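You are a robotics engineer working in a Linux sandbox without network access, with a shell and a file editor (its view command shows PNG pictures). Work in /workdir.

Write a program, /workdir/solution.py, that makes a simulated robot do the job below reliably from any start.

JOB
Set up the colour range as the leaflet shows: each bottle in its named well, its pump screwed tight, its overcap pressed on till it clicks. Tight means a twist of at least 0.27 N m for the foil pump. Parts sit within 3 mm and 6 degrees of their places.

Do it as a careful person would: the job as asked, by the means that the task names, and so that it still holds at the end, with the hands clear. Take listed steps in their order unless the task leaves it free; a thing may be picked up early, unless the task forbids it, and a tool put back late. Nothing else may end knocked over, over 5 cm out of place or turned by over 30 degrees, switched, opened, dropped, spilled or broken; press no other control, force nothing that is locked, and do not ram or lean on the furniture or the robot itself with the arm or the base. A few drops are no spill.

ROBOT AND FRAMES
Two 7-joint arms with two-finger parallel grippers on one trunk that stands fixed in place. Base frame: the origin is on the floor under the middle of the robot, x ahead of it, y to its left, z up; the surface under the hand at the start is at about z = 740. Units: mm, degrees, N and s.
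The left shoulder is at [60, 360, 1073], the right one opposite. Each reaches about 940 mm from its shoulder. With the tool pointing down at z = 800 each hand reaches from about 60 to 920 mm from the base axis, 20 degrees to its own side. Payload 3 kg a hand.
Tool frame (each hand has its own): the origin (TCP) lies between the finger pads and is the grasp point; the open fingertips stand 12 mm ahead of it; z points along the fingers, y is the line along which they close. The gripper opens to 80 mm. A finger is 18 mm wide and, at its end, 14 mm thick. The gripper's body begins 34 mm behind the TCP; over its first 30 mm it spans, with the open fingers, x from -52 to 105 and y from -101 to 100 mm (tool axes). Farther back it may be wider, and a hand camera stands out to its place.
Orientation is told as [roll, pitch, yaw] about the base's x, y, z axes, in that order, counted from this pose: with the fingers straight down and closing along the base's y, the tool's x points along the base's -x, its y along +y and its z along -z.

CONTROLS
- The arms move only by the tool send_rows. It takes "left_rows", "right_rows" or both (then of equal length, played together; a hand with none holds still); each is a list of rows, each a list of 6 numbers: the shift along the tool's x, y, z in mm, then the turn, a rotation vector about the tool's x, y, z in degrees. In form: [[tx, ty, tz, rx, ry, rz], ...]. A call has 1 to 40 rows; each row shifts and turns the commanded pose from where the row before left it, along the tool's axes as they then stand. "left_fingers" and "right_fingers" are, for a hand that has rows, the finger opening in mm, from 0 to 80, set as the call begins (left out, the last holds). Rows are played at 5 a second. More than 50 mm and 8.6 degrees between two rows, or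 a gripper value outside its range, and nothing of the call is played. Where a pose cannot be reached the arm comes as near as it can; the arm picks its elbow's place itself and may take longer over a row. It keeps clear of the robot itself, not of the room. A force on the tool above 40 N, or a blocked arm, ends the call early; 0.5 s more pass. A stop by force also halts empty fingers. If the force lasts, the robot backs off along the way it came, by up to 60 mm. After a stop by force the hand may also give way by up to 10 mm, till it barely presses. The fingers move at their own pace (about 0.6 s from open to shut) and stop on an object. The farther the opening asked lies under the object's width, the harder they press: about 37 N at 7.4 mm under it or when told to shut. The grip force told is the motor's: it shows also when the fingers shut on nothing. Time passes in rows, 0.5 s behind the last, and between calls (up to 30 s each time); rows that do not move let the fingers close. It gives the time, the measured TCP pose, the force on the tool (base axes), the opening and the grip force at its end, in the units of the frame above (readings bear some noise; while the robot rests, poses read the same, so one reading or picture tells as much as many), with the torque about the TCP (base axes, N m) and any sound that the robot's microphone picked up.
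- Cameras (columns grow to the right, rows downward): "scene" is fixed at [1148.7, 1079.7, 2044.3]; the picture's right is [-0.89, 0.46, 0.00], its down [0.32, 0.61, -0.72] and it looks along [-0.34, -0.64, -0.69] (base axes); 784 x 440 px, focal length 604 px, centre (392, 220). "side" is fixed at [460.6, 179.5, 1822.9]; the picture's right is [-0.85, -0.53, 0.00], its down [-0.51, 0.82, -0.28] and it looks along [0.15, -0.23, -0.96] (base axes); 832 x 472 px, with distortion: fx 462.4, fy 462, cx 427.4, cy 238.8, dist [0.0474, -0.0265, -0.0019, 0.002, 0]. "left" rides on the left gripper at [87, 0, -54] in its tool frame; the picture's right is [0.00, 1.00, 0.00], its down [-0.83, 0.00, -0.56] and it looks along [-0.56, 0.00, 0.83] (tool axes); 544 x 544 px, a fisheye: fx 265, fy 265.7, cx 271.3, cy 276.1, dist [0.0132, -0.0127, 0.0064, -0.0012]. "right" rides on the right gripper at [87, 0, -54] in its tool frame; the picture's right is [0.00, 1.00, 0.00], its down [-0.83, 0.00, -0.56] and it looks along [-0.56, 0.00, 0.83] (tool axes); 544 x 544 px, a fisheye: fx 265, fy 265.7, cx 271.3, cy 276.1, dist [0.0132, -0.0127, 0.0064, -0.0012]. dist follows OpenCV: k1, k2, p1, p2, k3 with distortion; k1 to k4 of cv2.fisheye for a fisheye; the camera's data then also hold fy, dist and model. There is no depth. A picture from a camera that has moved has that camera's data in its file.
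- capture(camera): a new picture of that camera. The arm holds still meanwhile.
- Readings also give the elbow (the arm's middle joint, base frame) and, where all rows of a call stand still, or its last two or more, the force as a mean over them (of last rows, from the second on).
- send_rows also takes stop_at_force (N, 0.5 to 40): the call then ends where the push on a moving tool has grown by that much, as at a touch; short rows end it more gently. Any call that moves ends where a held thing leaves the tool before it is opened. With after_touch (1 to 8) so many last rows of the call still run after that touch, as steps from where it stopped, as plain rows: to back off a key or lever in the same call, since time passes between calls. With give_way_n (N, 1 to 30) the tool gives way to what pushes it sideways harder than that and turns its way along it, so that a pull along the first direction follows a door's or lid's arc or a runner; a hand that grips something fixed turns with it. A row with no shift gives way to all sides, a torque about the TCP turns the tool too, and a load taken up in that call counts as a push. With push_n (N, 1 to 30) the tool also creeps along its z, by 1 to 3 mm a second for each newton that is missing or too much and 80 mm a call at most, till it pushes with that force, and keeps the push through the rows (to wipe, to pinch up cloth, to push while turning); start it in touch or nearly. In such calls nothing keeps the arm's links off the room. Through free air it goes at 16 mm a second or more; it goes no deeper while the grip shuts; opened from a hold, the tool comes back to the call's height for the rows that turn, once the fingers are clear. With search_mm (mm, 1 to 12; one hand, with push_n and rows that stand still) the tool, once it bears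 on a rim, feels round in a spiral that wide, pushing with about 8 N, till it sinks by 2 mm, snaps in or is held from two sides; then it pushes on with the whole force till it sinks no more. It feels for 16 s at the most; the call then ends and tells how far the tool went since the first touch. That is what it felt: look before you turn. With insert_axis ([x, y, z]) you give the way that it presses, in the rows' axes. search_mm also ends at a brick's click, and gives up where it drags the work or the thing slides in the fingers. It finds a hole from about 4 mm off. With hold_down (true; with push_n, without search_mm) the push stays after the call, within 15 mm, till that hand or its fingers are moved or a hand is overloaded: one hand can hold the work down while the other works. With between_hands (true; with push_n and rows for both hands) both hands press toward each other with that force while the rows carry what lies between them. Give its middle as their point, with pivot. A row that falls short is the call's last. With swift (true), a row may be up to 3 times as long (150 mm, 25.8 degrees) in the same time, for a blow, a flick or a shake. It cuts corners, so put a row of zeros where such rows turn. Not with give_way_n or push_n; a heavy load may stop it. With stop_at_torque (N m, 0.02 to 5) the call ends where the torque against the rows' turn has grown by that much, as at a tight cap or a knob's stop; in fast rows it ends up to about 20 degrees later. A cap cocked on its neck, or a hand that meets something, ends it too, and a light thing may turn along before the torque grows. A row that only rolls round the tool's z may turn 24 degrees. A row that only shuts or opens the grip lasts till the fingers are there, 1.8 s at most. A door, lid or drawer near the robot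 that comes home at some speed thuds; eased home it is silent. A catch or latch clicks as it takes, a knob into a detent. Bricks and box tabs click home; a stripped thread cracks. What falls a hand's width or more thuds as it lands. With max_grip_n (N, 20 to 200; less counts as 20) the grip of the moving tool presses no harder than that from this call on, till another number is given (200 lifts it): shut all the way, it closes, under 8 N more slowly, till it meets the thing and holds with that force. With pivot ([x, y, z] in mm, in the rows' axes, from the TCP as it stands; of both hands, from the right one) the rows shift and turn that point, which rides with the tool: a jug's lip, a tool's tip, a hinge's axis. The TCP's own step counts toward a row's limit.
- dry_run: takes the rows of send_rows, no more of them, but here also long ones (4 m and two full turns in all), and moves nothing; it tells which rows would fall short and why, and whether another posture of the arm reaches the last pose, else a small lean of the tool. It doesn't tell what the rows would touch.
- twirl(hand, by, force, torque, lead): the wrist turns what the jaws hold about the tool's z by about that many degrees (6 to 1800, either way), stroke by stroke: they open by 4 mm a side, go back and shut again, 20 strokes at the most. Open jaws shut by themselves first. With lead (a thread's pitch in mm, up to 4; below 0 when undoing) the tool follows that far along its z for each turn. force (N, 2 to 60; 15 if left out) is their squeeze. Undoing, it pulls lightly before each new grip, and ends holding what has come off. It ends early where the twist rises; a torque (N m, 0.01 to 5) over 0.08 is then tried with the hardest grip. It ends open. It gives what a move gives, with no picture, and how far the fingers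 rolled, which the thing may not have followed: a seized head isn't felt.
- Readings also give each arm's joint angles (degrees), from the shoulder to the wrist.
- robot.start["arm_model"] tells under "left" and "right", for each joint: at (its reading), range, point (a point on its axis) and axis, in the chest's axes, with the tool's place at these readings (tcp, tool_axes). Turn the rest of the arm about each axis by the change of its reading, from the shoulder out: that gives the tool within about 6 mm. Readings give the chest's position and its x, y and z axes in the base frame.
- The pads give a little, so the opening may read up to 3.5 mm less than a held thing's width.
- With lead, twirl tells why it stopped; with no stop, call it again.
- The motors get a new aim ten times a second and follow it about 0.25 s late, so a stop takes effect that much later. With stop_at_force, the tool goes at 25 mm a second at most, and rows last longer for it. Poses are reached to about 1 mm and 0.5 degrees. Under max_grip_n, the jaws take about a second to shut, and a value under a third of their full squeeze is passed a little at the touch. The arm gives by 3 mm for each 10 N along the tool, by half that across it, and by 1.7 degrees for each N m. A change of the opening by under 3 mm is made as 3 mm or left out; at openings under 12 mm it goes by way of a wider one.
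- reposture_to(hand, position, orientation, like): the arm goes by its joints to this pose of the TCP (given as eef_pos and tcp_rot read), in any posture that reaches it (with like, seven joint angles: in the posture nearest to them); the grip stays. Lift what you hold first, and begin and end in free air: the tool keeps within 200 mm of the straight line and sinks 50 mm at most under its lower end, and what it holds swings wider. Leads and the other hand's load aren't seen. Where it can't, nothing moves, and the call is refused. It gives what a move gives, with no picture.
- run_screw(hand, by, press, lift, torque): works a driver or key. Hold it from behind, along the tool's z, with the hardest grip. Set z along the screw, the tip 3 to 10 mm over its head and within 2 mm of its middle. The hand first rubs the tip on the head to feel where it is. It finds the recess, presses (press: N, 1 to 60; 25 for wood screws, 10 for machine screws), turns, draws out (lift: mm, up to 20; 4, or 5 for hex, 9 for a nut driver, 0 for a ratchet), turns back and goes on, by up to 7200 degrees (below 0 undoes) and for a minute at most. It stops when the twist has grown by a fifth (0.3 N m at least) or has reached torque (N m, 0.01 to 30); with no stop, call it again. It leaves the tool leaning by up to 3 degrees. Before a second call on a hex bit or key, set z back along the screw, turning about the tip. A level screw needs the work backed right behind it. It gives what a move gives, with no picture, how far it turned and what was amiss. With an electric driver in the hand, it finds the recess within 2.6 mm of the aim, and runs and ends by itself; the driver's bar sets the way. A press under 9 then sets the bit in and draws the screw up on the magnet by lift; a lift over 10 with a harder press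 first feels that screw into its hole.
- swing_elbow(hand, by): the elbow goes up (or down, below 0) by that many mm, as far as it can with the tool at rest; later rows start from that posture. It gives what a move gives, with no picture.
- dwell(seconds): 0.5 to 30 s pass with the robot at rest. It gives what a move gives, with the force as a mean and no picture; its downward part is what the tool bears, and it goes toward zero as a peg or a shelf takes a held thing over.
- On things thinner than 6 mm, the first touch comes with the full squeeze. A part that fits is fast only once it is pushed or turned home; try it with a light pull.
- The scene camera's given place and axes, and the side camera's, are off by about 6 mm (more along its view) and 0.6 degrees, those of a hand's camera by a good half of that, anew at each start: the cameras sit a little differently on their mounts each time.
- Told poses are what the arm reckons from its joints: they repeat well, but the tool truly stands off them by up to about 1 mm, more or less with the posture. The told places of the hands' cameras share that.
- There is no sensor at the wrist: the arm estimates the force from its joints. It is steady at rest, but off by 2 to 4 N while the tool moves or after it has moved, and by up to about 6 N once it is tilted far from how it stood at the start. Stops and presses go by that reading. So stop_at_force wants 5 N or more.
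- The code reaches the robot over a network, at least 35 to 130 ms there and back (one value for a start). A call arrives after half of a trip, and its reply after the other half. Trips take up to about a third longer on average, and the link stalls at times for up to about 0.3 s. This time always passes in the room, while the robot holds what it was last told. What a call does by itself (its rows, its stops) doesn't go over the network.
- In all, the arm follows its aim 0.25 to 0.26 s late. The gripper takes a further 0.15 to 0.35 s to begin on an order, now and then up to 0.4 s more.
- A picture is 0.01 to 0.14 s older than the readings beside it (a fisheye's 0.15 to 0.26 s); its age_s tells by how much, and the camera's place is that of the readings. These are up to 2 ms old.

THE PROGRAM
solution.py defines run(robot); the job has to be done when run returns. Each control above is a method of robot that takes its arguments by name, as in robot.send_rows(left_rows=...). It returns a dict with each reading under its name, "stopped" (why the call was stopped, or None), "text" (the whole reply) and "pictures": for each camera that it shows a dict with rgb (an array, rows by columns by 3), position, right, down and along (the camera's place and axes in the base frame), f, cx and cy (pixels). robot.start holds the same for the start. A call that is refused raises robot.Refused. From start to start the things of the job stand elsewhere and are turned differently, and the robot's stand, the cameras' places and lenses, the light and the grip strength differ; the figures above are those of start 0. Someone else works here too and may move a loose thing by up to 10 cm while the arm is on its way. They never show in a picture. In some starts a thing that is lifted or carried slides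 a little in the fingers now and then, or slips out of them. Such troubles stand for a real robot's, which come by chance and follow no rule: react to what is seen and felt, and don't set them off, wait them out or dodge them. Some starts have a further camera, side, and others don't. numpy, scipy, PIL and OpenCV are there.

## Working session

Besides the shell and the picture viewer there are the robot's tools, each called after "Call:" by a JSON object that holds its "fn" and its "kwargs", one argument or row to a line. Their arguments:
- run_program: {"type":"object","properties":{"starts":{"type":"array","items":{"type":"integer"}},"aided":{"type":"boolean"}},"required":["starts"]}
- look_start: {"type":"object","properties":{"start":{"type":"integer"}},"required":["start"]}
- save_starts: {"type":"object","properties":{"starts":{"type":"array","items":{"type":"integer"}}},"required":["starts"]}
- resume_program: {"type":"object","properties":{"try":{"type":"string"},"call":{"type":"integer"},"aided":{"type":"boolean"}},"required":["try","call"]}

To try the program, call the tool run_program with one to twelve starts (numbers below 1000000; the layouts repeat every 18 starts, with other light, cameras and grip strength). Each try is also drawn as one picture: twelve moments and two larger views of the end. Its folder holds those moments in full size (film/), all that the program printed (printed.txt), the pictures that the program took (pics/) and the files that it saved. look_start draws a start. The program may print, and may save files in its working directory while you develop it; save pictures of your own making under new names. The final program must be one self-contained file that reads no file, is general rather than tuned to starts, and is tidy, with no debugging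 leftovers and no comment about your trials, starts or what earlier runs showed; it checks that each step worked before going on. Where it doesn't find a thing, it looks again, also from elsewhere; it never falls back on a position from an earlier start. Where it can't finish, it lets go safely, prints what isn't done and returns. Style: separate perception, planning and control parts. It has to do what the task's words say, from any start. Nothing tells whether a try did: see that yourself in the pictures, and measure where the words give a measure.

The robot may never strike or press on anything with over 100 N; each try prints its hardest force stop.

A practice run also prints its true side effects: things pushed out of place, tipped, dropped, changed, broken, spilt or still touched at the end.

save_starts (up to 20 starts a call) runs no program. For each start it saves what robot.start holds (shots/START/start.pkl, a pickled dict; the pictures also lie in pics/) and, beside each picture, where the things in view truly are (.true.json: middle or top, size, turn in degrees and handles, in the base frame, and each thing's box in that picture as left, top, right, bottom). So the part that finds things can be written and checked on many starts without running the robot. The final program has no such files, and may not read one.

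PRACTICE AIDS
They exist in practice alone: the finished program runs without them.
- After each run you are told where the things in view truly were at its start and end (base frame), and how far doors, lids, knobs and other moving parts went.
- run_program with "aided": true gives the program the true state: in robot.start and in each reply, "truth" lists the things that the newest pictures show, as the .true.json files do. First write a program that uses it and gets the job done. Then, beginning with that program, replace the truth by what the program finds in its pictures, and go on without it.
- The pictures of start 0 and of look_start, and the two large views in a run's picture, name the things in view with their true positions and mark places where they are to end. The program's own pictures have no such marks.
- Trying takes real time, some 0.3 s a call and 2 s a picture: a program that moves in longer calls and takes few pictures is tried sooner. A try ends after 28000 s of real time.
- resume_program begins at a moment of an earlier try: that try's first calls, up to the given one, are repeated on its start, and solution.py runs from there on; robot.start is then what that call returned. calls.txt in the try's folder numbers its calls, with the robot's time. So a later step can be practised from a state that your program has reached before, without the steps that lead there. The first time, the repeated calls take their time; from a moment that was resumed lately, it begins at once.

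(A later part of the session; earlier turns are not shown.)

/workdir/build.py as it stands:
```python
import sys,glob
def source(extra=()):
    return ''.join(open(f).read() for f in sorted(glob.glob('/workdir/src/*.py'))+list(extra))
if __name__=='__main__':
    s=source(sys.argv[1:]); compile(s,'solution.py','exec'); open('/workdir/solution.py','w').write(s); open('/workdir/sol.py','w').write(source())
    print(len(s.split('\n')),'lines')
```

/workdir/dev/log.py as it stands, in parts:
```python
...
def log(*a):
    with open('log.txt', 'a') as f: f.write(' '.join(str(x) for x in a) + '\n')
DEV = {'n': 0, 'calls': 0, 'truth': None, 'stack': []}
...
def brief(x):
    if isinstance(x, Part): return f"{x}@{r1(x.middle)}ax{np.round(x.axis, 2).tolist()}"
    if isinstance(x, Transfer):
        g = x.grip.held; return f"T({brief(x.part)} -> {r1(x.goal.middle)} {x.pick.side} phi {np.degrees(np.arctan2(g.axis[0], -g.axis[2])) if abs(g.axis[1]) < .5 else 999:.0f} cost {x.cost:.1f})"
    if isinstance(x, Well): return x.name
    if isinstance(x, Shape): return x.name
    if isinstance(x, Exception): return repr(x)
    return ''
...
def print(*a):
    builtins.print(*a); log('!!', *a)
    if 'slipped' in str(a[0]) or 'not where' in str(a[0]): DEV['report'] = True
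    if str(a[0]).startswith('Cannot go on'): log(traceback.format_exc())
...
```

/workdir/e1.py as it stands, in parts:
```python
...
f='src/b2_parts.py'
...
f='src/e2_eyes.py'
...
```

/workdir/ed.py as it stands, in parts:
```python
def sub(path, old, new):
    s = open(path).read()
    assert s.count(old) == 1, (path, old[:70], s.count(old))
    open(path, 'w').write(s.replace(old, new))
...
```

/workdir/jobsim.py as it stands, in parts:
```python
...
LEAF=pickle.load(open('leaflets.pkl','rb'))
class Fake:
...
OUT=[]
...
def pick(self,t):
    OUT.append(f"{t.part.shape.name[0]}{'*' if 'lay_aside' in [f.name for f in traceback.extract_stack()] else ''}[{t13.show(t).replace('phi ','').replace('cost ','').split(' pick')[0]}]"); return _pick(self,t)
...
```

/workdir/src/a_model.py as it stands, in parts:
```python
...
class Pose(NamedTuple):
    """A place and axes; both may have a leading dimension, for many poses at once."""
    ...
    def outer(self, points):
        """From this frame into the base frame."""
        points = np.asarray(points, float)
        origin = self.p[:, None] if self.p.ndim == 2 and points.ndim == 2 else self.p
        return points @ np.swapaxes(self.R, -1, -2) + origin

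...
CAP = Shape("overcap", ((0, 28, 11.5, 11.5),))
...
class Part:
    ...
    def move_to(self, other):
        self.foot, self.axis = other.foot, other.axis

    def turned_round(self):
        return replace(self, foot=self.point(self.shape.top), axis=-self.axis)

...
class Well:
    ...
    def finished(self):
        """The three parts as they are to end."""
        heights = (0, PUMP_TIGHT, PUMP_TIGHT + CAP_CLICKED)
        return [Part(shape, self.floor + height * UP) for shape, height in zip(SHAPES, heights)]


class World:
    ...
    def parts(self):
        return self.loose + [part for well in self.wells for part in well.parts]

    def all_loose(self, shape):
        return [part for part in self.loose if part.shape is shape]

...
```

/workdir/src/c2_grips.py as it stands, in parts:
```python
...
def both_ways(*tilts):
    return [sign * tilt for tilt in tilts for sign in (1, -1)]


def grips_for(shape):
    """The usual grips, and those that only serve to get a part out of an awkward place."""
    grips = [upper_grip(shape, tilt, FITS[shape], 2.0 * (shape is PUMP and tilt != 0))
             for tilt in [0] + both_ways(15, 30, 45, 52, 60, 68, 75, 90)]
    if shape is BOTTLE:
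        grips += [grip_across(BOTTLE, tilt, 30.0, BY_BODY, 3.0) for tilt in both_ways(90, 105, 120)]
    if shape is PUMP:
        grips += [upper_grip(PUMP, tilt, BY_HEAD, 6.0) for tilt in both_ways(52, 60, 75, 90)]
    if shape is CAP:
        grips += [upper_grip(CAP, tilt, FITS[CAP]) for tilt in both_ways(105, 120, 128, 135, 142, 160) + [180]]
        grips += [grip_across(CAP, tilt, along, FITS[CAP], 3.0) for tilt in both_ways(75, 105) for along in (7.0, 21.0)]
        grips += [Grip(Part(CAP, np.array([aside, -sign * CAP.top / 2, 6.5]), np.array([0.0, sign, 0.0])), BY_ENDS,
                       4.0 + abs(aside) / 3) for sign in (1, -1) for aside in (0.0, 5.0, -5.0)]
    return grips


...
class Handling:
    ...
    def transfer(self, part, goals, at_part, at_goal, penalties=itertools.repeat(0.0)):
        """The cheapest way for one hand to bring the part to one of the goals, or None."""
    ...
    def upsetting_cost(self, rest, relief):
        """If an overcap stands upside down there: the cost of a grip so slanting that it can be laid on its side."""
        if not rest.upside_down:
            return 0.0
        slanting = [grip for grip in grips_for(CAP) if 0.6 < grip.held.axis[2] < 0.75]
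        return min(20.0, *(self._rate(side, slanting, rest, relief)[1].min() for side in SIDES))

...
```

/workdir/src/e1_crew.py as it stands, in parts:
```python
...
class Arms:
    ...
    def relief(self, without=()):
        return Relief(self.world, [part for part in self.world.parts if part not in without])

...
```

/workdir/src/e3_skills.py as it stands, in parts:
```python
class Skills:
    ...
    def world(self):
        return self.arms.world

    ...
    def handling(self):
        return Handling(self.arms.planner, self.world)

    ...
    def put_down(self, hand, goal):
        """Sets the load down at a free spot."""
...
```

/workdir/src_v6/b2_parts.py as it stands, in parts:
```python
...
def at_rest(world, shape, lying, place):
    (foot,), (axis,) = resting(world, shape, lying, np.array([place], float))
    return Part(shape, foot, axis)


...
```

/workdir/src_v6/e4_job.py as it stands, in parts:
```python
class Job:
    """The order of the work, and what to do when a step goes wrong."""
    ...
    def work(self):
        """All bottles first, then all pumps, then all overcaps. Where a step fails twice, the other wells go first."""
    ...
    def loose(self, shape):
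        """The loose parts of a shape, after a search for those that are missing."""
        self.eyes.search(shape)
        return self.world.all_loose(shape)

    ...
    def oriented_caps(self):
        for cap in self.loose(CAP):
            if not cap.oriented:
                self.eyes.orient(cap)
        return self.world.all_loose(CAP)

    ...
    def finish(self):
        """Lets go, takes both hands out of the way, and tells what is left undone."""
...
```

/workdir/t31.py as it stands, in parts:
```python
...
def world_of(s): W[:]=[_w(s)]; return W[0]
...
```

```bash
cd /workdir; python build.py dev/log.py; cat > t42.py <<'E'
import sys; args=sys.argv[1:]; sys.argv=sys.argv[:1]
from jobsim import *
s=int(args[0]); mode=args[1]
rng=np.random.default_rng(s)
spots=[(65,250),(30,177),(-107,136),(-175,190),(-190,20),(-80,0),(-75,-100),(60,60),(-120,-120),(-30,-210),(0,330),(-200,300)]
for x,y in spots:
    OUT.clear(); t0=time.time(); f=Fake(); job=Job(f); w=t13.world_of(s)
    l=LEAF.get(s) if isinstance(LEAF,dict) else LEAF[s]
    w.leaflet=Pose(*l) if l is not None else Pose(w.station.outer([140.,0,-29.5]),np.eye(3))
    w.loose=[]
    for i,well in enumerate(w.wells):
        well.parts=well.finished(); well.tight=well.clicked=True
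    well=w.wells[int(rng.integers(5))]; well.parts.pop(); well.clicked=False
    cap=at_rest(w,CAP,False,[*w.station.outer([x,y,0])[:2],0]); cap.oriented=True
    if mode=='down': cap=cap.turned_round()
    w.loose=[cap]
    job.eyes.get_bearings=lambda: setattr(job.arms,'world',w)
    try: job.work(); job.finish()
    except Exception: traceback.print_exc()
    print(s,(x,y),well.name,' '.join(OUT)[:260],'bad',f.bad,'t',round(time.time()-t0),flush=True)
E
(python t42.py 7 down > o1.txt 2>&1 &) ; python t42.py 0 down > o2.txt 2>&1; sleep 20; cat o1.txt o2.txt | cut -c1-260
```

```text
2559 lines
7 (65, 250) clear o*[l -128 42.3] o*[l -128 42.2] !!no overcap can be brought to the clear well; trying anew o*[r -120 5.8] o[r -45 1.6] RP !!The colour range is set up. bad 0 t 30
7 (30, 177) amber o*[l -128 43.8] o*[l -128 42.3] !!no overcap can be brought to the amber well; trying anew o*[l -128 42.3] o*[l -120 7.9] o[r -45 3.1] RP !!The colour range is set up. bad 0 t 37
7 (-107, 136) amber o*[l -128 42.3] o*[l -120 7.9] o[r -45 3.1] RP !!The colour range is set up. bad 0 t 19
7 (-175, 190) clear o*[r -120 5.9] o[l 60 2.0] RP !!The colour range is set up. bad 0 t 10
7 (-190, 20) blue o*[l -120 9.0] o[r -45 4.5] RP !!The colour range is set up. bad 0 t 10
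7 (-80, 0) amber o*[l -142 43.5] o*[l -128 42.2] !!no overcap can be brought to the amber well; trying anew o*[l -128 42.3] o*[r -120 8.7] o[l 60 5.2] RP RP !!The colour range is set up. bad 0 t 36
7 (-75, -100) clear !!no overcap can be brought to the clear well; trying anew !!no overcap can be brought to the clear well; trying anew !!no overcap can be brought to the clear well; trying anew !!no overcap can be brought to the clear well; trying anew !!no
7 (60, 60) white !!no overcap can be brought to the white well; trying anew !!no overcap can be brought to the white well; trying anew !!no overcap can be brought to the white well; trying anew !!no overcap can be brought to the white well; trying anew !!no ov
7 (-120, -120) black o*[r -128 42.3] o*[r -120 6.5] o[l -45 1.9] RP !!The colour range is set up. bad 0 t 19
7 (-30, -210) white o*[r -128 44.1] o*[r -120 7.6] o[l -45 3.3] RP !!The colour range is set up. bad 0 t 18
7 (0, 330) white o*[l -128 42.3] o*[r -120 7.1] o[l -45 3.5] !!The colour range is set up. bad 0 t 19
7 (-200, 300) clear o*[r -120 5.7] o[r -45 1.6] RP !!The colour range is set up. bad 0 t 10
0 (65, 250) clear o*[l -128 42.3] o*[l -128 42.2] !!no overcap can be brought to the clear well; trying anew o*[r -120 9.6] o[r -45 1.6] RP !!The colour range is set up. bad 0 t 29
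0 (30, 177) amber o*[l -128 45.4] o*[l -128 42.2] !!no overcap can be brought to the amber well; trying anew o*[l -128 42.2] o*[l -128 42.3] !!no overcap can be brought to the amber well; trying anew o*[r -120 7.8] o[r -45 3.0] RP !!The colour range is set up.
0 (-107, 136) blue o*[l -128 42.2] o*[r -120 10.6] o[l 60 5.3] !!The colour range is set up. bad 0 t 19
0 (-175, 190) white o*[r -120 7.8] o[l -45 3.5] !!The colour range is set up. bad 0 t 10
0 (-190, 20) white o*[l -120 7.3] o[l -45 3.3] RP !!The colour range is set up. bad 0 t 10
0 (-80, 0) black o*[l -135 43.3] o*[l -128 42.2] !!no overcap can be brought to the black well; trying anew o*[r -120 9.6] o[r -45 2.0] !!The colour range is set up. bad 0 t 27
0 (-75, -100) black !!no overcap can be brought to the black well; trying anew !!no overcap can be brought to the black well; trying anew !!no overcap can be brought to the black well; trying anew !!no overcap can be brought to the black well; trying anew !!no
0 (60, 60) black !!no overcap can be brought to the black well; trying anew !!no overcap can be brought to the black well; trying anew !!no overcap can be brought to the black well; trying anew !!no overcap can be brought to the black well; trying anew !!no ov
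0 (-120, -120) black o*[r -128 42.3] o*[r -120 6.9] o[l -45 1.7] !!The colour range is set up. bad 0 t 18
0 (-30, -210) clear o*[r -142 47.6] o*[r -120 6.3] o[r -45 1.5] RP !!The colour range is set up. bad 0 t 18
0 (0, 330) amber o*[l -128 42.3] o*[r -120 7.8] o[r -45 3.0] RP !!The colour range is set up. bad 0 t 19
0 (-200, 300) clear o*[r -120 5.8] o[r -45 1.6] RP !!The colour range is set up. bad 0 t 9
```

```bash
cd /workdir; python - <<'E'
from ed import *
sub('src/c2_grips.py','''both_ways(105, 120, 128, 135, 142, 160) + [180]]''','''both_ways(105, 120, 135, 150) + [180]]''')
sub('src/c2_grips.py','''if 0.6 < grip.held.axis[2] < 0.75]''','''if 0.1 < grip.held.axis[2] < 0.6]''')
E
python build.py dev/log.py; (python t42.py 7 down > o1.txt 2>&1 &) ; python t42.py 0 down > o2.txt 2>&1; sleep 10; cat o1.txt o2.txt | cut -c1-160
```

```text
2559 lines
7 (65, 250) clear o*[l 150 9.7] o[l 75 2.1] !!The colour range is set up. bad 0 t 8
7 (30, 177) amber o*[l 150 15.6] o[r -52 6.8] RP !!The colour range is set up. bad 0 t 8
7 (-107, 136) amber o*[r 150 14.3] o[l 60 4.9] RP !!The colour range is set up. bad 0 t 9
7 (-175, 190) clear o*[r -120 5.9] o[l 60 2.0] RP !!The colour range is set up. bad 0 t 9
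7 (-190, 20) blue o*[l -120 9.0] o[r -45 4.5] RP !!The colour range is set up. bad 0 t 10
7 (-80, 0) amber o*[r 150 27.3] o[l 60 4.9] RP !!The colour range is set up. bad 10 t 9
7 (-75, -100) clear !!no overcap can be brought to the clear well; trying anew !!no overcap can be brought to the clear well; trying anew !!no overcap can be br
7 (60, 60) white !!no overcap can be brought to the white well; trying anew !!no overcap can be brought to the white well; trying anew !!no overcap can be broug
7 (-120, -120) black o*[l 150 24.1] o[r 75 2.1] RP !!The colour range is set up. bad 0 t 8
7 (-30, -210) white o*[r -135 44.1] o*[r -120 7.1] o[l -45 3.5] !!The colour range is set up. bad 0 t 16
7 (0, 330) white o*[r 150 8.0] o[l -45 3.3] RP !!The colour range is set up. bad 0 t 9
7 (-200, 300) clear o*[r -120 5.7] o[r -45 1.6] RP !!The colour range is set up. bad 0 t 9
0 (65, 250) clear o*[l 150 11.5] o[l 75 2.3] RP !!The colour range is set up. bad 0 t 8
0 (30, 177) amber o*[l 150 17.7] o[l 75 6.9] RP RP !!The colour range is set up. bad 0 t 8
0 (-107, 136) blue o*[r 150 10.0] o[l 60 4.9] !!The colour range is set up. bad 0 t 9
0 (-175, 190) white o*[r -120 7.8] o[l -45 3.5] !!The colour range is set up. bad 0 t 9
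0 (-190, 20) white o*[l -120 7.3] o[l -45 3.3] RP !!The colour range is set up. bad 0 t 10
0 (-80, 0) black o*[r 150 10.0] o[l -45 1.7] !!The colour range is set up. bad 0 t 8
0 (-75, -100) black !!no overcap can be brought to the black well; trying anew !!no overcap can be brought to the black well; trying anew !!no overcap can be br
0 (60, 60) black !!no overcap can be brought to the black well; trying anew !!no overcap can be brought to the black well; trying anew !!no overcap can be broug
0 (-120, -120) black o*[r 150 14.2] o[l -45 1.7] !!The colour range is set up. bad 0 t 8
0 (-30, -210) clear o*[r -135 51.7] o*[r -120 6.3] o[r -45 1.5] RP !!The colour range is set up. bad 0 t 16
0 (0, 330) amber o*[l 150 16.2] o[l 75 6.9] RP RP !!The colour range is set up. bad 0 t 8
0 (-200, 300) clear o*[r -120 5.8] o[r -45 1.6] RP !!The colour range is set up. bad 0 t 9
```

```bash
cd /workdir/runs; for d in 03[0-4]_*; do grep -E "^!! (INJECT|the .* slipped|found|UNFOUND|The colour|Not done)" $d/log.txt | awk -v d=$d '/INJECT/{s=$0; next} /slipped/{if($0~/overcap/){c=1; print d, (s?s:"real")} else c=0; s=""; next} /found overcap|UNFOUND pump overcap/{if(c){print "      ", $0}} /colour range|Not done/{if(c)print "      ",$0}' ; done | sed -E 's/overcap@\[[^]]*\]//; s/true-err \[[^]]*\]//' | cut -c1-130
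```

```text
030_start44 real
       !! Not done: the black well has no bottle; the white well has no bottle; the blue well has no bottle; the amber well has no
031_start56 real
       !! found ax[0.0, 0.0, 1.0] local [-163.1, 268.2, -11.0]  tilt 180 yaw 172.0
       !! UNFOUND pump overcap [544.0, 243.0, 761.0] local [-210.2, 273.2, -14.0] tilt 88 yaw 180.0 [749.0, 773.0]
       !! Not done: the white well has no clicked overcap; the blue well has no clicked overcap.
031_start58 !! INJECT overcap [-7.3, 347.5, 156.6]
       !! found ax[0.0, 0.0, 1.0] local [0.9, 0.3, 127.0]  tilt 0 yaw 90.0
       !! UNFOUND pump overcap [684.0, 521.0, 752.0] local [29.7, 550.8, -23.0] tilt 90 yaw -10.0 [739.0, 764.0]
031_start58 !! INJECT overcap [-69.2, 18.4, 210.8]
       !! UNFOUND pump overcap [684.0, 521.0, 752.0] local [29.7, 550.8, -23.0] tilt 90 yaw -10.0 [739.0, 764.0]
       !! UNFOUND pump overcap [378.0, 17.0, 12.0] local [-277.1, 47.3, -763.0] tilt 90 yaw -173.0 [-1.0, 24.0]
       !! found ax[0.18, 0.98, 0.0] local [29.3, 551.4, -23.5]  tilt 90 yaw -10.0
       !! UNFOUND pump overcap [378.0, 17.0, 12.0] local [-277.1, 47.3, -763.0] tilt 90 yaw -173.0 [-1.0, 24.0]
       !! found ax[0.0, 0.0, 1.0] local [-4.2, 3.5, 127.0]  tilt 0 yaw 90.0
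       !! found ax[0.0, 0.0, 1.0] local [-2.3, 2.1, 127.0]  tilt 0 yaw 90.0
       !! UNFOUND pump overcap [378.0, 17.0, 12.0] local [-277.1, 47.3, -763.0] tilt 90 yaw -173.0 [-1.0, 24.0]
       !! UNFOUND pump overcap [378.0, 17.0, 12.0] local [-277.1, 47.3, -763.0] tilt 90 yaw -173.0 [-1.0, 24.0]
       !! found ax[0.0, 0.0, 1.0] local [0.9, 0.6, 127.0]  tilt 0 yaw 90.0
031_start58 !! INJECT overcap [67.4, 466.0, 155.9]
       !! found ax[-0.06, -1.0, 0.0] local [94.9, 322.0, -13.5]  tilt 90 yaw -4.0
       !! UNFOUND pump overcap [378.0, 17.0, 12.0] local [-277.1, 47.3, -763.0] tilt 90 yaw -173.0 [-1.0, 24.0]
       !! found ax[0.0, 0.0, 1.0] local [2.0, -130.1, 127.0]  tilt 0 yaw 90.0
       !! UNFOUND pump overcap [378.0, 17.0, 12.0] local [-277.1, 47.3, -763.0] tilt 90 yaw -173.0 [-1.0, 24.0]
       !! UNFOUND pump overcap [378.0, 17.0, 12.0] local [-277.1, 47.3, -763.0] tilt 90 yaw -173.0 [-1.0, 24.0]
       !! Not done: the white well has no tight pump; the blue well has no clicked overcap; the amber well has no tight pump; the 
031_start61 !! INJECT overcap [37.1, 208.1, 161.2]
       !! found ax[0.0, 0.0, 1.0] local [2.8, 62.8, 127.0]  tilt 90 yaw -172.0
       !! UNFOUND pump overcap [651.0, 251.0, 762.0] local [46.8, 280.4, -13.0] tilt 90 yaw -50.0 [746.0, 777.0]
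       !! found ax[-0.77, -0.64, 0.0] local [47.2, 281.0, -13.5]  tilt 90 yaw -50.0
031_start61 !! INJECT overcap [-131.1, -5.6, 171.2]
       !! found ax[-0.67, -0.74, 0.0] local [-199.8, -75.6, -13.5]  tilt 90 yaw -43.0
031_start61 !! INJECT overcap [85.6, 164.9, 156.8]
       !! found ax[1.0, 0.1, 0.0] local [77.6, 177.8, -13.5]  tilt 90 yaw 96.0
       !! Not done: the clear well has no tight pump.
031_start69 !! INJECT overcap [-131.4, 395.8, 155.0]
       !! found ax[0.0, 0.0, 1.0] local [-109.7, 307.1, -11.0]  tilt 0 yaw 103.0
031_start69 !! INJECT overcap [-198.2, 402.3, 136.0]
       !! found ax[0.0, 0.0, 1.0] local [-180.8, 402.1, -11.0]  tilt 180 yaw 3.0
031_start69 real
       !! found ax[0.88, 0.48, 0.0] local [49.2, 272.4, -13.5]  tilt 90 yaw 119.0
031_start69 !! INJECT overcap [-124.9, 257.3, 171.6]
       !! found ax[-0.75, 0.67, 0.0] local [-38.2, 248.4, -13.5]  tilt 90 yaw 48.0
       !! Not done: the amber well has no bottle.
033_start102 real
       !! found ax[0.45, 0.89, 0.0] local [-32.6, 327.1, -13.5]  tilt 90 yaw 153.0
       !! The colour range is set up.
033_start104 real
       !! found ax[0.9, 0.43, 0.0] local [-153.3, 62.6, -13.5]  tilt 90 yaw -64.0
       !! The colour range is set up.
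033_start108 real
       !! found ax[0.28, 0.96, 0.0] local [-86.5, 334.7, -13.5]  tilt 90 yaw 163.0
       !! The colour range is set up.
034_start112 !! INJECT overcap [-79.1, 129.0, 52.1]
       !! UNFOUND pump overcap [416.0, 148.0, 12.0] local [-238.6, 177.8, -763.0] tilt 90 yaw -91.0 [-1.0, 24.0]
       !! found ax[-0.24, 0.97, 0.0] local [-68.3, -172.0, -13.5]  tilt 90 yaw 100.0
       !! found ax[0.0, 0.0, 1.0] local [-63.0, -191.4, -11.0]  tilt 90 yaw 100.0
       !! UNFOUND pump overcap [416.0, 148.0, 12.0] local [-238.6, 177.8, -763.0] tilt 90 yaw -91.0 [-1.0, 24.0]
       !! Not done: the white well has no clicked overcap.
034_start114 !! INJECT overcap [-38.0, 167.6, 59.1]
       !! found ax[-0.53, -0.85, 0.0] local [-130.8, 200.6, -13.5]  tilt 90 yaw 148.0
034_start114 !! INJECT overcap [-132.6, 201.3, 66.6]
       !! found ax[0.26, 0.97, 0.0] local [-138.3, 157.6, -13.5]  tilt 90 yaw 165.0
       !! Not done: the white well has no tight pump.
034_start115 !! INJECT overcap [-6.4, 199.9, 37.7]
       !! found ax[0.0, 0.0, 1.0] local [30.0, 176.7, -11.0]  tilt 180 yaw -83.0
034_start115 !! INJECT overcap [-86.3, 105.8, 109.7]
       !! found ax[0.0, 0.0, 1.0] local [-106.8, 136.0, -11.0]  tilt 180 yaw -50.0
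034_start115 real
       !! found ax[-0.48, 0.88, 0.0] local [-102.3, 275.3, -13.5]  tilt 90 yaw -151.0
       !! Not done: the white well has no clicked overcap; the amber well has no clicked overcap.
034_start117 !! INJECT overcap [-26.9, 147.2, 167.8]
       !! found ax[0.0, 0.0, 1.0] local [-3.0, -62.0, 137.0]  tilt 90 yaw 9.0
       !! found ax[0.06, -1.0, 0.0] local [-71.0, 215.5, -13.5]  tilt 90 yaw 3.0
       !! found ax[0.84, 0.54, 0.0] local [-167.1, 285.1, -13.5]  tilt 90 yaw 124.0
       !! UNFOUND pump overcap [-21.0, 711.0, 12.0] local [-677.0, 840.5, -763.0] tilt 90 yaw 120.0 [-3.0, 26.0]
       !! UNFOUND pump overcap [115.0, -66.0, 12.0] local [-539.7, 63.7, -763.0] tilt 90 yaw -126.0 [-4.0, 27.0]
       !! found ax[0.11, 0.99, 0.0] local [14.8, -32.9, 11.5]  tilt 90 yaw 9.0
       !! UNFOUND pump overcap [-21.0, 711.0, 12.0] local [-677.0, 840.5, -763.0] tilt 90 yaw 120.0 [-3.0, 26.0]
       !! UNFOUND pump overcap [115.0, -66.0, 12.0] local [-539.7, 63.7, -763.0] tilt 90 yaw -126.0 [-4.0, 27.0]
       !! UNFOUND pump overcap [-21.0, 711.0, 12.0] local [-677.0, 840.5, -763.0] tilt 90 yaw 120.0 [-3.0, 26.0]
       !! UNFOUND pump overcap [115.0, -66.0, 12.0] local [-539.7, 63.7, -763.0] tilt 90 yaw -126.0 [-4.0, 27.0]
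       !! Not done: the white well has no tight pump; the blue well has no clicked overcap.
```

```bash
cd /workdir; cat > dev/flip.py <<'E'


# ---------------- fault injection: an overcap stands upside down, and another is taken to lie the other way round
_fit_cap = Job.fit_cap
def _fit_cap_flipped(self, well):
    if not DEV.get('flipped') and well.name == 'white':
        DEV['flipped'] = True
        caps = self.oriented_caps()
        for cap in caps:
            now = self.arms.relief(without=[cap])
            rests = [r.turned_round() for r in self.handling.rests(cap, now) if not r.lying and not r.upside_down]
            t = self.handling.transfer(cap, rests, now, now)
            if t:
                self.skills.put_down(self.skills.pick(t), t.goal)
                new = self.world.loose[-1]; new.move_to(new.turned_round()); log('!! INJECT upside down', brief(new))
                other = [c for c in self.world.all_loose(CAP) if c.lying][-1]; other.move_to(other.turned_round()); log('!! INJECT reversed', brief(other))
                break
    return _fit_cap(self, well)
Job.fit_cap = _fit_cap_flipped
E
python build.py dev/log.py dev/flip.py; (python jobsim.py 5 9 | sed -E 's/\[[^]]*\]//g' > o1.txt &) ; python jobsim.py 2 14 | sed -E 's/\[[^]]*\]//g'; sleep 5; cat o1.txt
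```

```text
2578 lines
2 o* b b b b b p p p p RP p o RP o RP o o o !!The colour range is set up. rows 2651 calls 376 bad 0 t 23
14 o* b b b b b* b p p p p RP p o RP o RP o o RP o !!The colour range is set up. rows 2768 calls 392 bad 0 t 27
```

Call:
{"fn": "run_program", "kwargs": {
  "starts": [118,119,120,121],
  "aided": true
}}

```text
start 118: the program ran to its end; ended at 1722 s after 1139 calls; force stops 0; side effects: none; picture: runs/035_start118/film.png
truly, at the start (base frame, mm): display bottle middle [549.0, 85.0, 812.0], turned -104.0 degrees; display bottle middle [655.0, 293.0, 812.0], turned -36.0 degrees; display bottle middle [698.0, 183.0, 812.0], turned -168.0 degrees; display bottle middle [722.0, 46.0, 812.0], turned 2.0 degrees; display bottle middle [695.0, 424.0, 759.0], turned -10.0 degrees; foil pump middle [537.0, -276.0, 829.0], turned -90.0 degrees; pump overcap middle [695.0, 133.0, 761.0], turned -115.0 degrees; foil pump middle [537.0, -326.0, 829.0], turned -90.0 degrees; pump overcap middle [464.0, 125.0, 761.0], turned 75.0 degrees; foil pump middle [537.0, -376.0, 829.0], turned -90.0 degrees; pump overcap middle [505.0, -44.0, 761.0], turned 78.0 degrees; foil pump middle [537.0, -426.0, 829.0], turned -90.0 degrees; pump overcap middle [503.0, 169.0, 761.0], turned -105.0 degrees; foil pump middle [537.0, -476.0, 829.0], turned -90.0 degrees; pump overcap middle [566.0, -171.0, 761.0], turned 56.0 degrees; first foil pump head middle [537.0, -276.0, 901.0], slid to -0.0 (shut 0.0, open 5.0)
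truly, at the end (base frame, mm): display bottle middle [656.0, 50.0, 820.0], turned 124.0 degrees; display bottle middle [657.0, -15.0, 820.0], turned -172.0 degrees; display bottle middle [655.0, -79.0, 820.0], turned 49.0 degrees; display bottle middle [657.0, -142.0, 820.0], turned -128.0 degrees; display bottle middle [655.0, -206.0, 820.0], turned 105.0 degrees; foil pump middle [656.0, 50.0, 831.0], turned 25.0 degrees; pump overcap middle [655.0, -79.0, 901.0], turned 60.0 degrees; foil pump middle [657.0, -15.0, 831.0], turned 56.0 degrees; pump overcap middle [656.0, 50.0, 901.0], turned 76.0 degrees; foil pump middle [655.0, -206.0, 831.0], turned -33.0 degrees; pump overcap middle [655.0, -206.0, 901.0], turned -122.0 degrees; foil pump middle [655.0, -79.0, 831.0], turned 3.0 degrees; pump overcap middle [657.0, -142.0, 901.0], turned -106.0 degrees; foil pump middle [657.0, -142.0, 831.0], turned -56.0 degrees; pump overcap middle [657.0, -15.0, 901.0], turned 75.0 degrees; pump hanger middle [537.0, -376.0, 808.0], turned -90.0 degrees
truly, parts that move: first foil pump head slides from 0 (shut) to 5 (open) mm: -0 at the start, -0 to -0 on the way, -0 at the end; third foil pump head slides from 0 (shut) to 5 (open) mm: -0 at the start, -0 to -0 on the way, -0 at the end; fourth foil pump head slides from 0 (shut) to 5 (open) mm: -0 at the start, -0 to -0 on the way, -0 at the end; second foil pump head slides from 0 (shut) to 5 (open) mm: -0 at the start, -0 to -0 on the way, -0 at the end; fifth foil pump head slides from 0 (shut) to 5 (open) mm: -0 at the start, -0 to -0 on the way, -0 at the end
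the overcap does not go over the pump at the white well, so it must be upside down; trying anew
the overcap does not go over the pump at the white well, so it must be upside down; trying anew
The colour range is set up.

start 119: the program ran to its end; ended at 1691 s after 1118 calls; force stops 1, the hardest at 44 N; side effects: none; picture: runs/035_start119/film.png
truly, at the start (base frame, mm): display bottle middle [677.0, 139.0, 812.0], turned 94.0 degrees; display bottle middle [488.0, -54.0, 812.0], turned 160.0 degrees; display bottle middle [459.0, 473.0, 758.0], turned 180.0 degrees; display bottle middle [691.0, 360.0, 812.0], turned 70.0 degrees; display bottle middle [619.0, 369.0, 812.0], turned -11.0 degrees; foil pump middle [487.0, -226.0, 829.0], turned -90.0 degrees; pump overcap middle [556.0, 268.0, 761.0], turned -90.0 degrees; foil pump middle [487.0, -276.0, 829.0], turned -90.0 degrees; pump overcap middle [431.0, 311.0, 761.0], turned 103.0 degrees; foil pump middle [487.0, -326.0, 829.0], turned -90.0 degrees; pump overcap middle [595.0, 241.0, 761.0], turned -42.0 degrees; foil pump middle [487.0, -376.0, 829.0], turned -90.0 degrees; pump overcap middle [412.0, 173.0, 761.0], turned -174.0 degrees; foil pump middle [487.0, -426.0, 829.0], turned -90.0 degrees; pump overcap middle [408.0, -97.0, 761.0], turned 123.0 degrees; first foil pump head middle [487.0, -226.0, 901.0], slid to -0.0 (shut 0.0, open 5.0)
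truly, at the end (base frame, mm): display bottle middle [606.0, 99.0, 820.0], turned -35.0 degrees; display bottle middle [607.0, 35.0, 820.0], turned 61.0 degrees; display bottle middle [605.0, -30.0, 820.0], turned 55.0 degrees; display bottle middle [606.0, -94.0, 820.0], turned -90.0 degrees; display bottle middle [605.0, -158.0, 820.0], turned -6.0 degrees; foil pump middle [606.0, 99.0, 831.0], turned -69.0 degrees; pump overcap middle [605.0, -158.0, 901.0], turned -135.0 degrees; foil pump middle [607.0, 35.0, 831.0], turned -24.0 degrees; pump overcap middle [607.0, 35.0, 901.0], turned 43.0 degrees; foil pump middle [605.0, -30.0, 831.0], turned 59.0 degrees; pump overcap middle [606.0, -94.0, 901.0], turned -100.0 degrees; foil pump middle [605.0, -158.0, 831.0], turned 105.0 degrees; pump overcap middle [606.0, 99.0, 901.0], turned 119.0 degrees; foil pump middle [606.0, -94.0, 831.0], turned 49.0 degrees; pump overcap middle [605.0, -30.0, 901.0], turned 60.0 degrees; pump hanger middle [487.0, -326.0, 808.0], turned -90.0 degrees
truly, parts that move: first foil pump head slides from 0 (shut) to 5 (open) mm: -0 at the start, -0 to -0 on the way, -0 at the end; third foil pump head slides from 0 (shut) to 5 (open) mm: -0 at the start, -0 to -0 on the way, -0 at the end; fifth foil pump head slides from 0 (shut) to 5 (open) mm: -0 at the start, -0 to -0 on the way, -0 at the end; second foil pump head slides from 0 (shut) to 5 (open) mm: -0 at the start, -0 to -0 on the way, -0 at the end; fourth foil pump head slides from 0 (shut) to 5 (open) mm: -0 at the start, -0 to -0 on the way, -0 at the end
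the overcap does not go over the pump at the white well, so it must be upside down; trying anew
the overcap does not go over the pump at the white well, so it must be upside down; trying anew
The colour range is set up.

start 120: the program ran to its end; ended at 1709 s after 1140 calls; force stops 0; side effects: none; picture: runs/035_start120/film.png
truly, at the start (base frame, mm): display bottle middle [484.0, 229.0, 812.0], turned 62.0 degrees; display bottle middle [748.0, 363.0, 812.0], turned -67.0 degrees; display bottle middle [512.0, 78.0, 812.0], turned 73.0 degrees; display bottle middle [475.0, 395.0, 812.0], turned 149.0 degrees; display bottle middle [551.0, 409.0, 812.0], turned -137.0 degrees; foil pump middle [537.0, -226.0, 829.0], turned -90.0 degrees; pump overcap middle [451.0, 132.0, 761.0], turned -123.0 degrees; foil pump middle [537.0, -276.0, 829.0], turned -90.0 degrees; pump overcap middle [681.0, 313.0, 761.0], turned -109.0 degrees; foil pump middle [537.0, -326.0, 829.0], turned -90.0 degrees; pump overcap middle [686.0, 356.0, 761.0], turned 74.0 degrees; foil pump middle [537.0, -376.0, 829.0], turned -90.0 degrees; pump overcap middle [502.0, -81.0, 761.0], turned 65.0 degrees; foil pump middle [537.0, -426.0, 829.0], turned -90.0 degrees; pump overcap middle [526.0, 155.0, 761.0], turned -56.0 degrees; first foil pump head middle [537.0, -226.0, 901.0], slid to -0.0 (shut 0.0, open 5.0)
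truly, at the end (base frame, mm): display bottle middle [656.0, 99.0, 820.0], turned -55.0 degrees; display bottle middle [657.0, 34.0, 820.0], turned 170.0 degrees; display bottle middle [655.0, -29.0, 820.0], turned -55.0 degrees; display bottle middle [656.0, -93.0, 820.0], turned -75.0 degrees; display bottle middle [656.0, -157.0, 820.0], turned 99.0 degrees; foil pump middle [656.0, 99.0, 831.0], turned -7.0 degrees; pump overcap middle [656.0, 99.0, 901.0], turned -60.0 degrees; foil pump middle [657.0, 34.0, 831.0], turned 94.0 degrees; pump overcap middle [657.0, 34.0, 901.0], turned -166.0 degrees; foil pump middle [655.0, -29.0, 831.0], turned 8.0 degrees; pump overcap middle [655.0, -29.0, 901.0], turned -82.0 degrees; foil pump middle [656.0, -157.0, 831.0], turned 22.0 degrees; pump overcap middle [656.0, -157.0, 901.0], turned -128.0 degrees; foil pump middle [656.0, -93.0, 831.0], turned 20.0 degrees; pump overcap middle [656.0, -93.0, 901.0], turned -105.0 degrees
truly, parts that move: first foil pump head slides from 0 (shut) to 5 (open) mm: -0 at the start, -0 to -0 on the way, -0 at the end; third foil pump head slides from 0 (shut) to 5 (open) mm: -0 at the start, -0 to -0 on the way, -0 at the end; fifth foil pump head slides from 0 (shut) to 5 (open) mm: -0 at the start, -0 to -0 on the way, -0 at the end; second foil pump head slides from 0 (shut) to 5 (open) mm: -0 at the start, -0 to -0 on the way, -0 at the end; fourth foil pump head slides from 0 (shut) to 5 (open) mm: -0 at the start, -0 to -0 on the way, -0 at the end
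the overcap does not go over the pump at the white well, so it must be upside down; trying anew
the overcap slipped out of the left hand; trying anew
the overcap does not go over the pump at the amber well, so it must be upside down; trying anew
The colour range is set up.

start 121: the program ran to its end; ended at 1557 s after 1037 calls; force stops 3, the hardest at 41 N; side effects: none; picture: runs/035_start121/film.png
truly, at the start (base frame, mm): display bottle middle [622.0, 242.0, 812.0], turned 73.0 degrees; display bottle middle [533.0, 258.0, 812.0], turned -62.0 degrees; display bottle middle [678.0, -43.0, 812.0], turned -100.0 degrees; display bottle middle [685.0, 200.0, 812.0], turned 104.0 degrees; display bottle middle [539.0, 199.0, 812.0], turned 97.0 degrees; foil pump middle [487.0, -326.0, 829.0], turned -90.0 degrees; pump overcap middle [474.0, 288.0, 761.0], turned 152.0 degrees; foil pump middle [487.0, -376.0, 829.0], turned -90.0 degrees; pump overcap middle [689.0, 151.0, 761.0], turned -5.0 degrees; foil pump middle [487.0, -426.0, 829.0], turned -90.0 degrees; pump overcap middle [420.0, 48.0, 761.0], turned 0.0 degrees; foil pump middle [487.0, -476.0, 829.0], turned -90.0 degrees; pump overcap middle [582.0, 101.0, 761.0], turned 177.0 degrees; foil pump middle [487.0, -526.0, 829.0], turned -90.0 degrees; pump overcap middle [483.0, 0.0, 761.0], turned 127.0 degrees; first foil pump head middle [487.0, -326.0, 901.0], slid to -0.0 (shut 0.0, open 5.0)
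truly, at the end (base frame, mm): display bottle middle [607.0, -1.0, 820.0], turned -52.0 degrees; display bottle middle [606.0, -65.0, 820.0], turned -158.0 degrees; display bottle middle [606.0, -129.0, 820.0], turned 124.0 degrees; display bottle middle [606.0, -193.0, 820.0], turned -59.0 degrees; display bottle middle [606.0, -257.0, 820.0], turned 101.0 degrees; foil pump middle [607.0, -1.0, 831.0], turned 25.0 degrees; pump overcap middle [607.0, -1.0, 901.0], turned 105.0 degrees; foil pump middle [606.0, -257.0, 831.0], turned 78.0 degrees; pump overcap middle [606.0, -65.0, 901.0], turned -60.0 degrees; foil pump middle [606.0, -65.0, 831.0], turned 54.0 degrees; pump overcap middle [606.0, -129.0, 901.0], turned -45.0 degrees; foil pump middle [606.0, -129.0, 831.0], turned 11.0 degrees; pump overcap middle [606.0, -257.0, 901.0], turned -60.0 degrees; foil pump middle [606.0, -193.0, 831.0], turned 39.0 degrees; pump overcap middle [606.0, -193.0, 901.0], turned -105.0 degrees; pump hanger middle [487.0, -426.0, 808.0], turned -90.0 degrees
truly, parts that move: first foil pump head slides from 0 (shut) to 5 (open) mm: -0 at the start, -0 to -0 on the way, -0 at the end; third foil pump head slides from 0 (shut) to 5 (open) mm: -0 at the start, -0 to -0 on the way, -0 at the end; fourth foil pump head slides from 0 (shut) to 5 (open) mm: -0 at the start, -0 to -0 on the way, -0 at the end; fifth foil pump head slides from 0 (shut) to 5 (open) mm: -0 at the start, -0 to -0 on the way, -0 at the end; second foil pump head slides from 0 (shut) to 5 (open) mm: -0 at the start, -0 to -0 on the way, -0 at the end
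the overcap does not go over the pump at the white well, so it must be upside down; trying anew
The colour range is set up.
```

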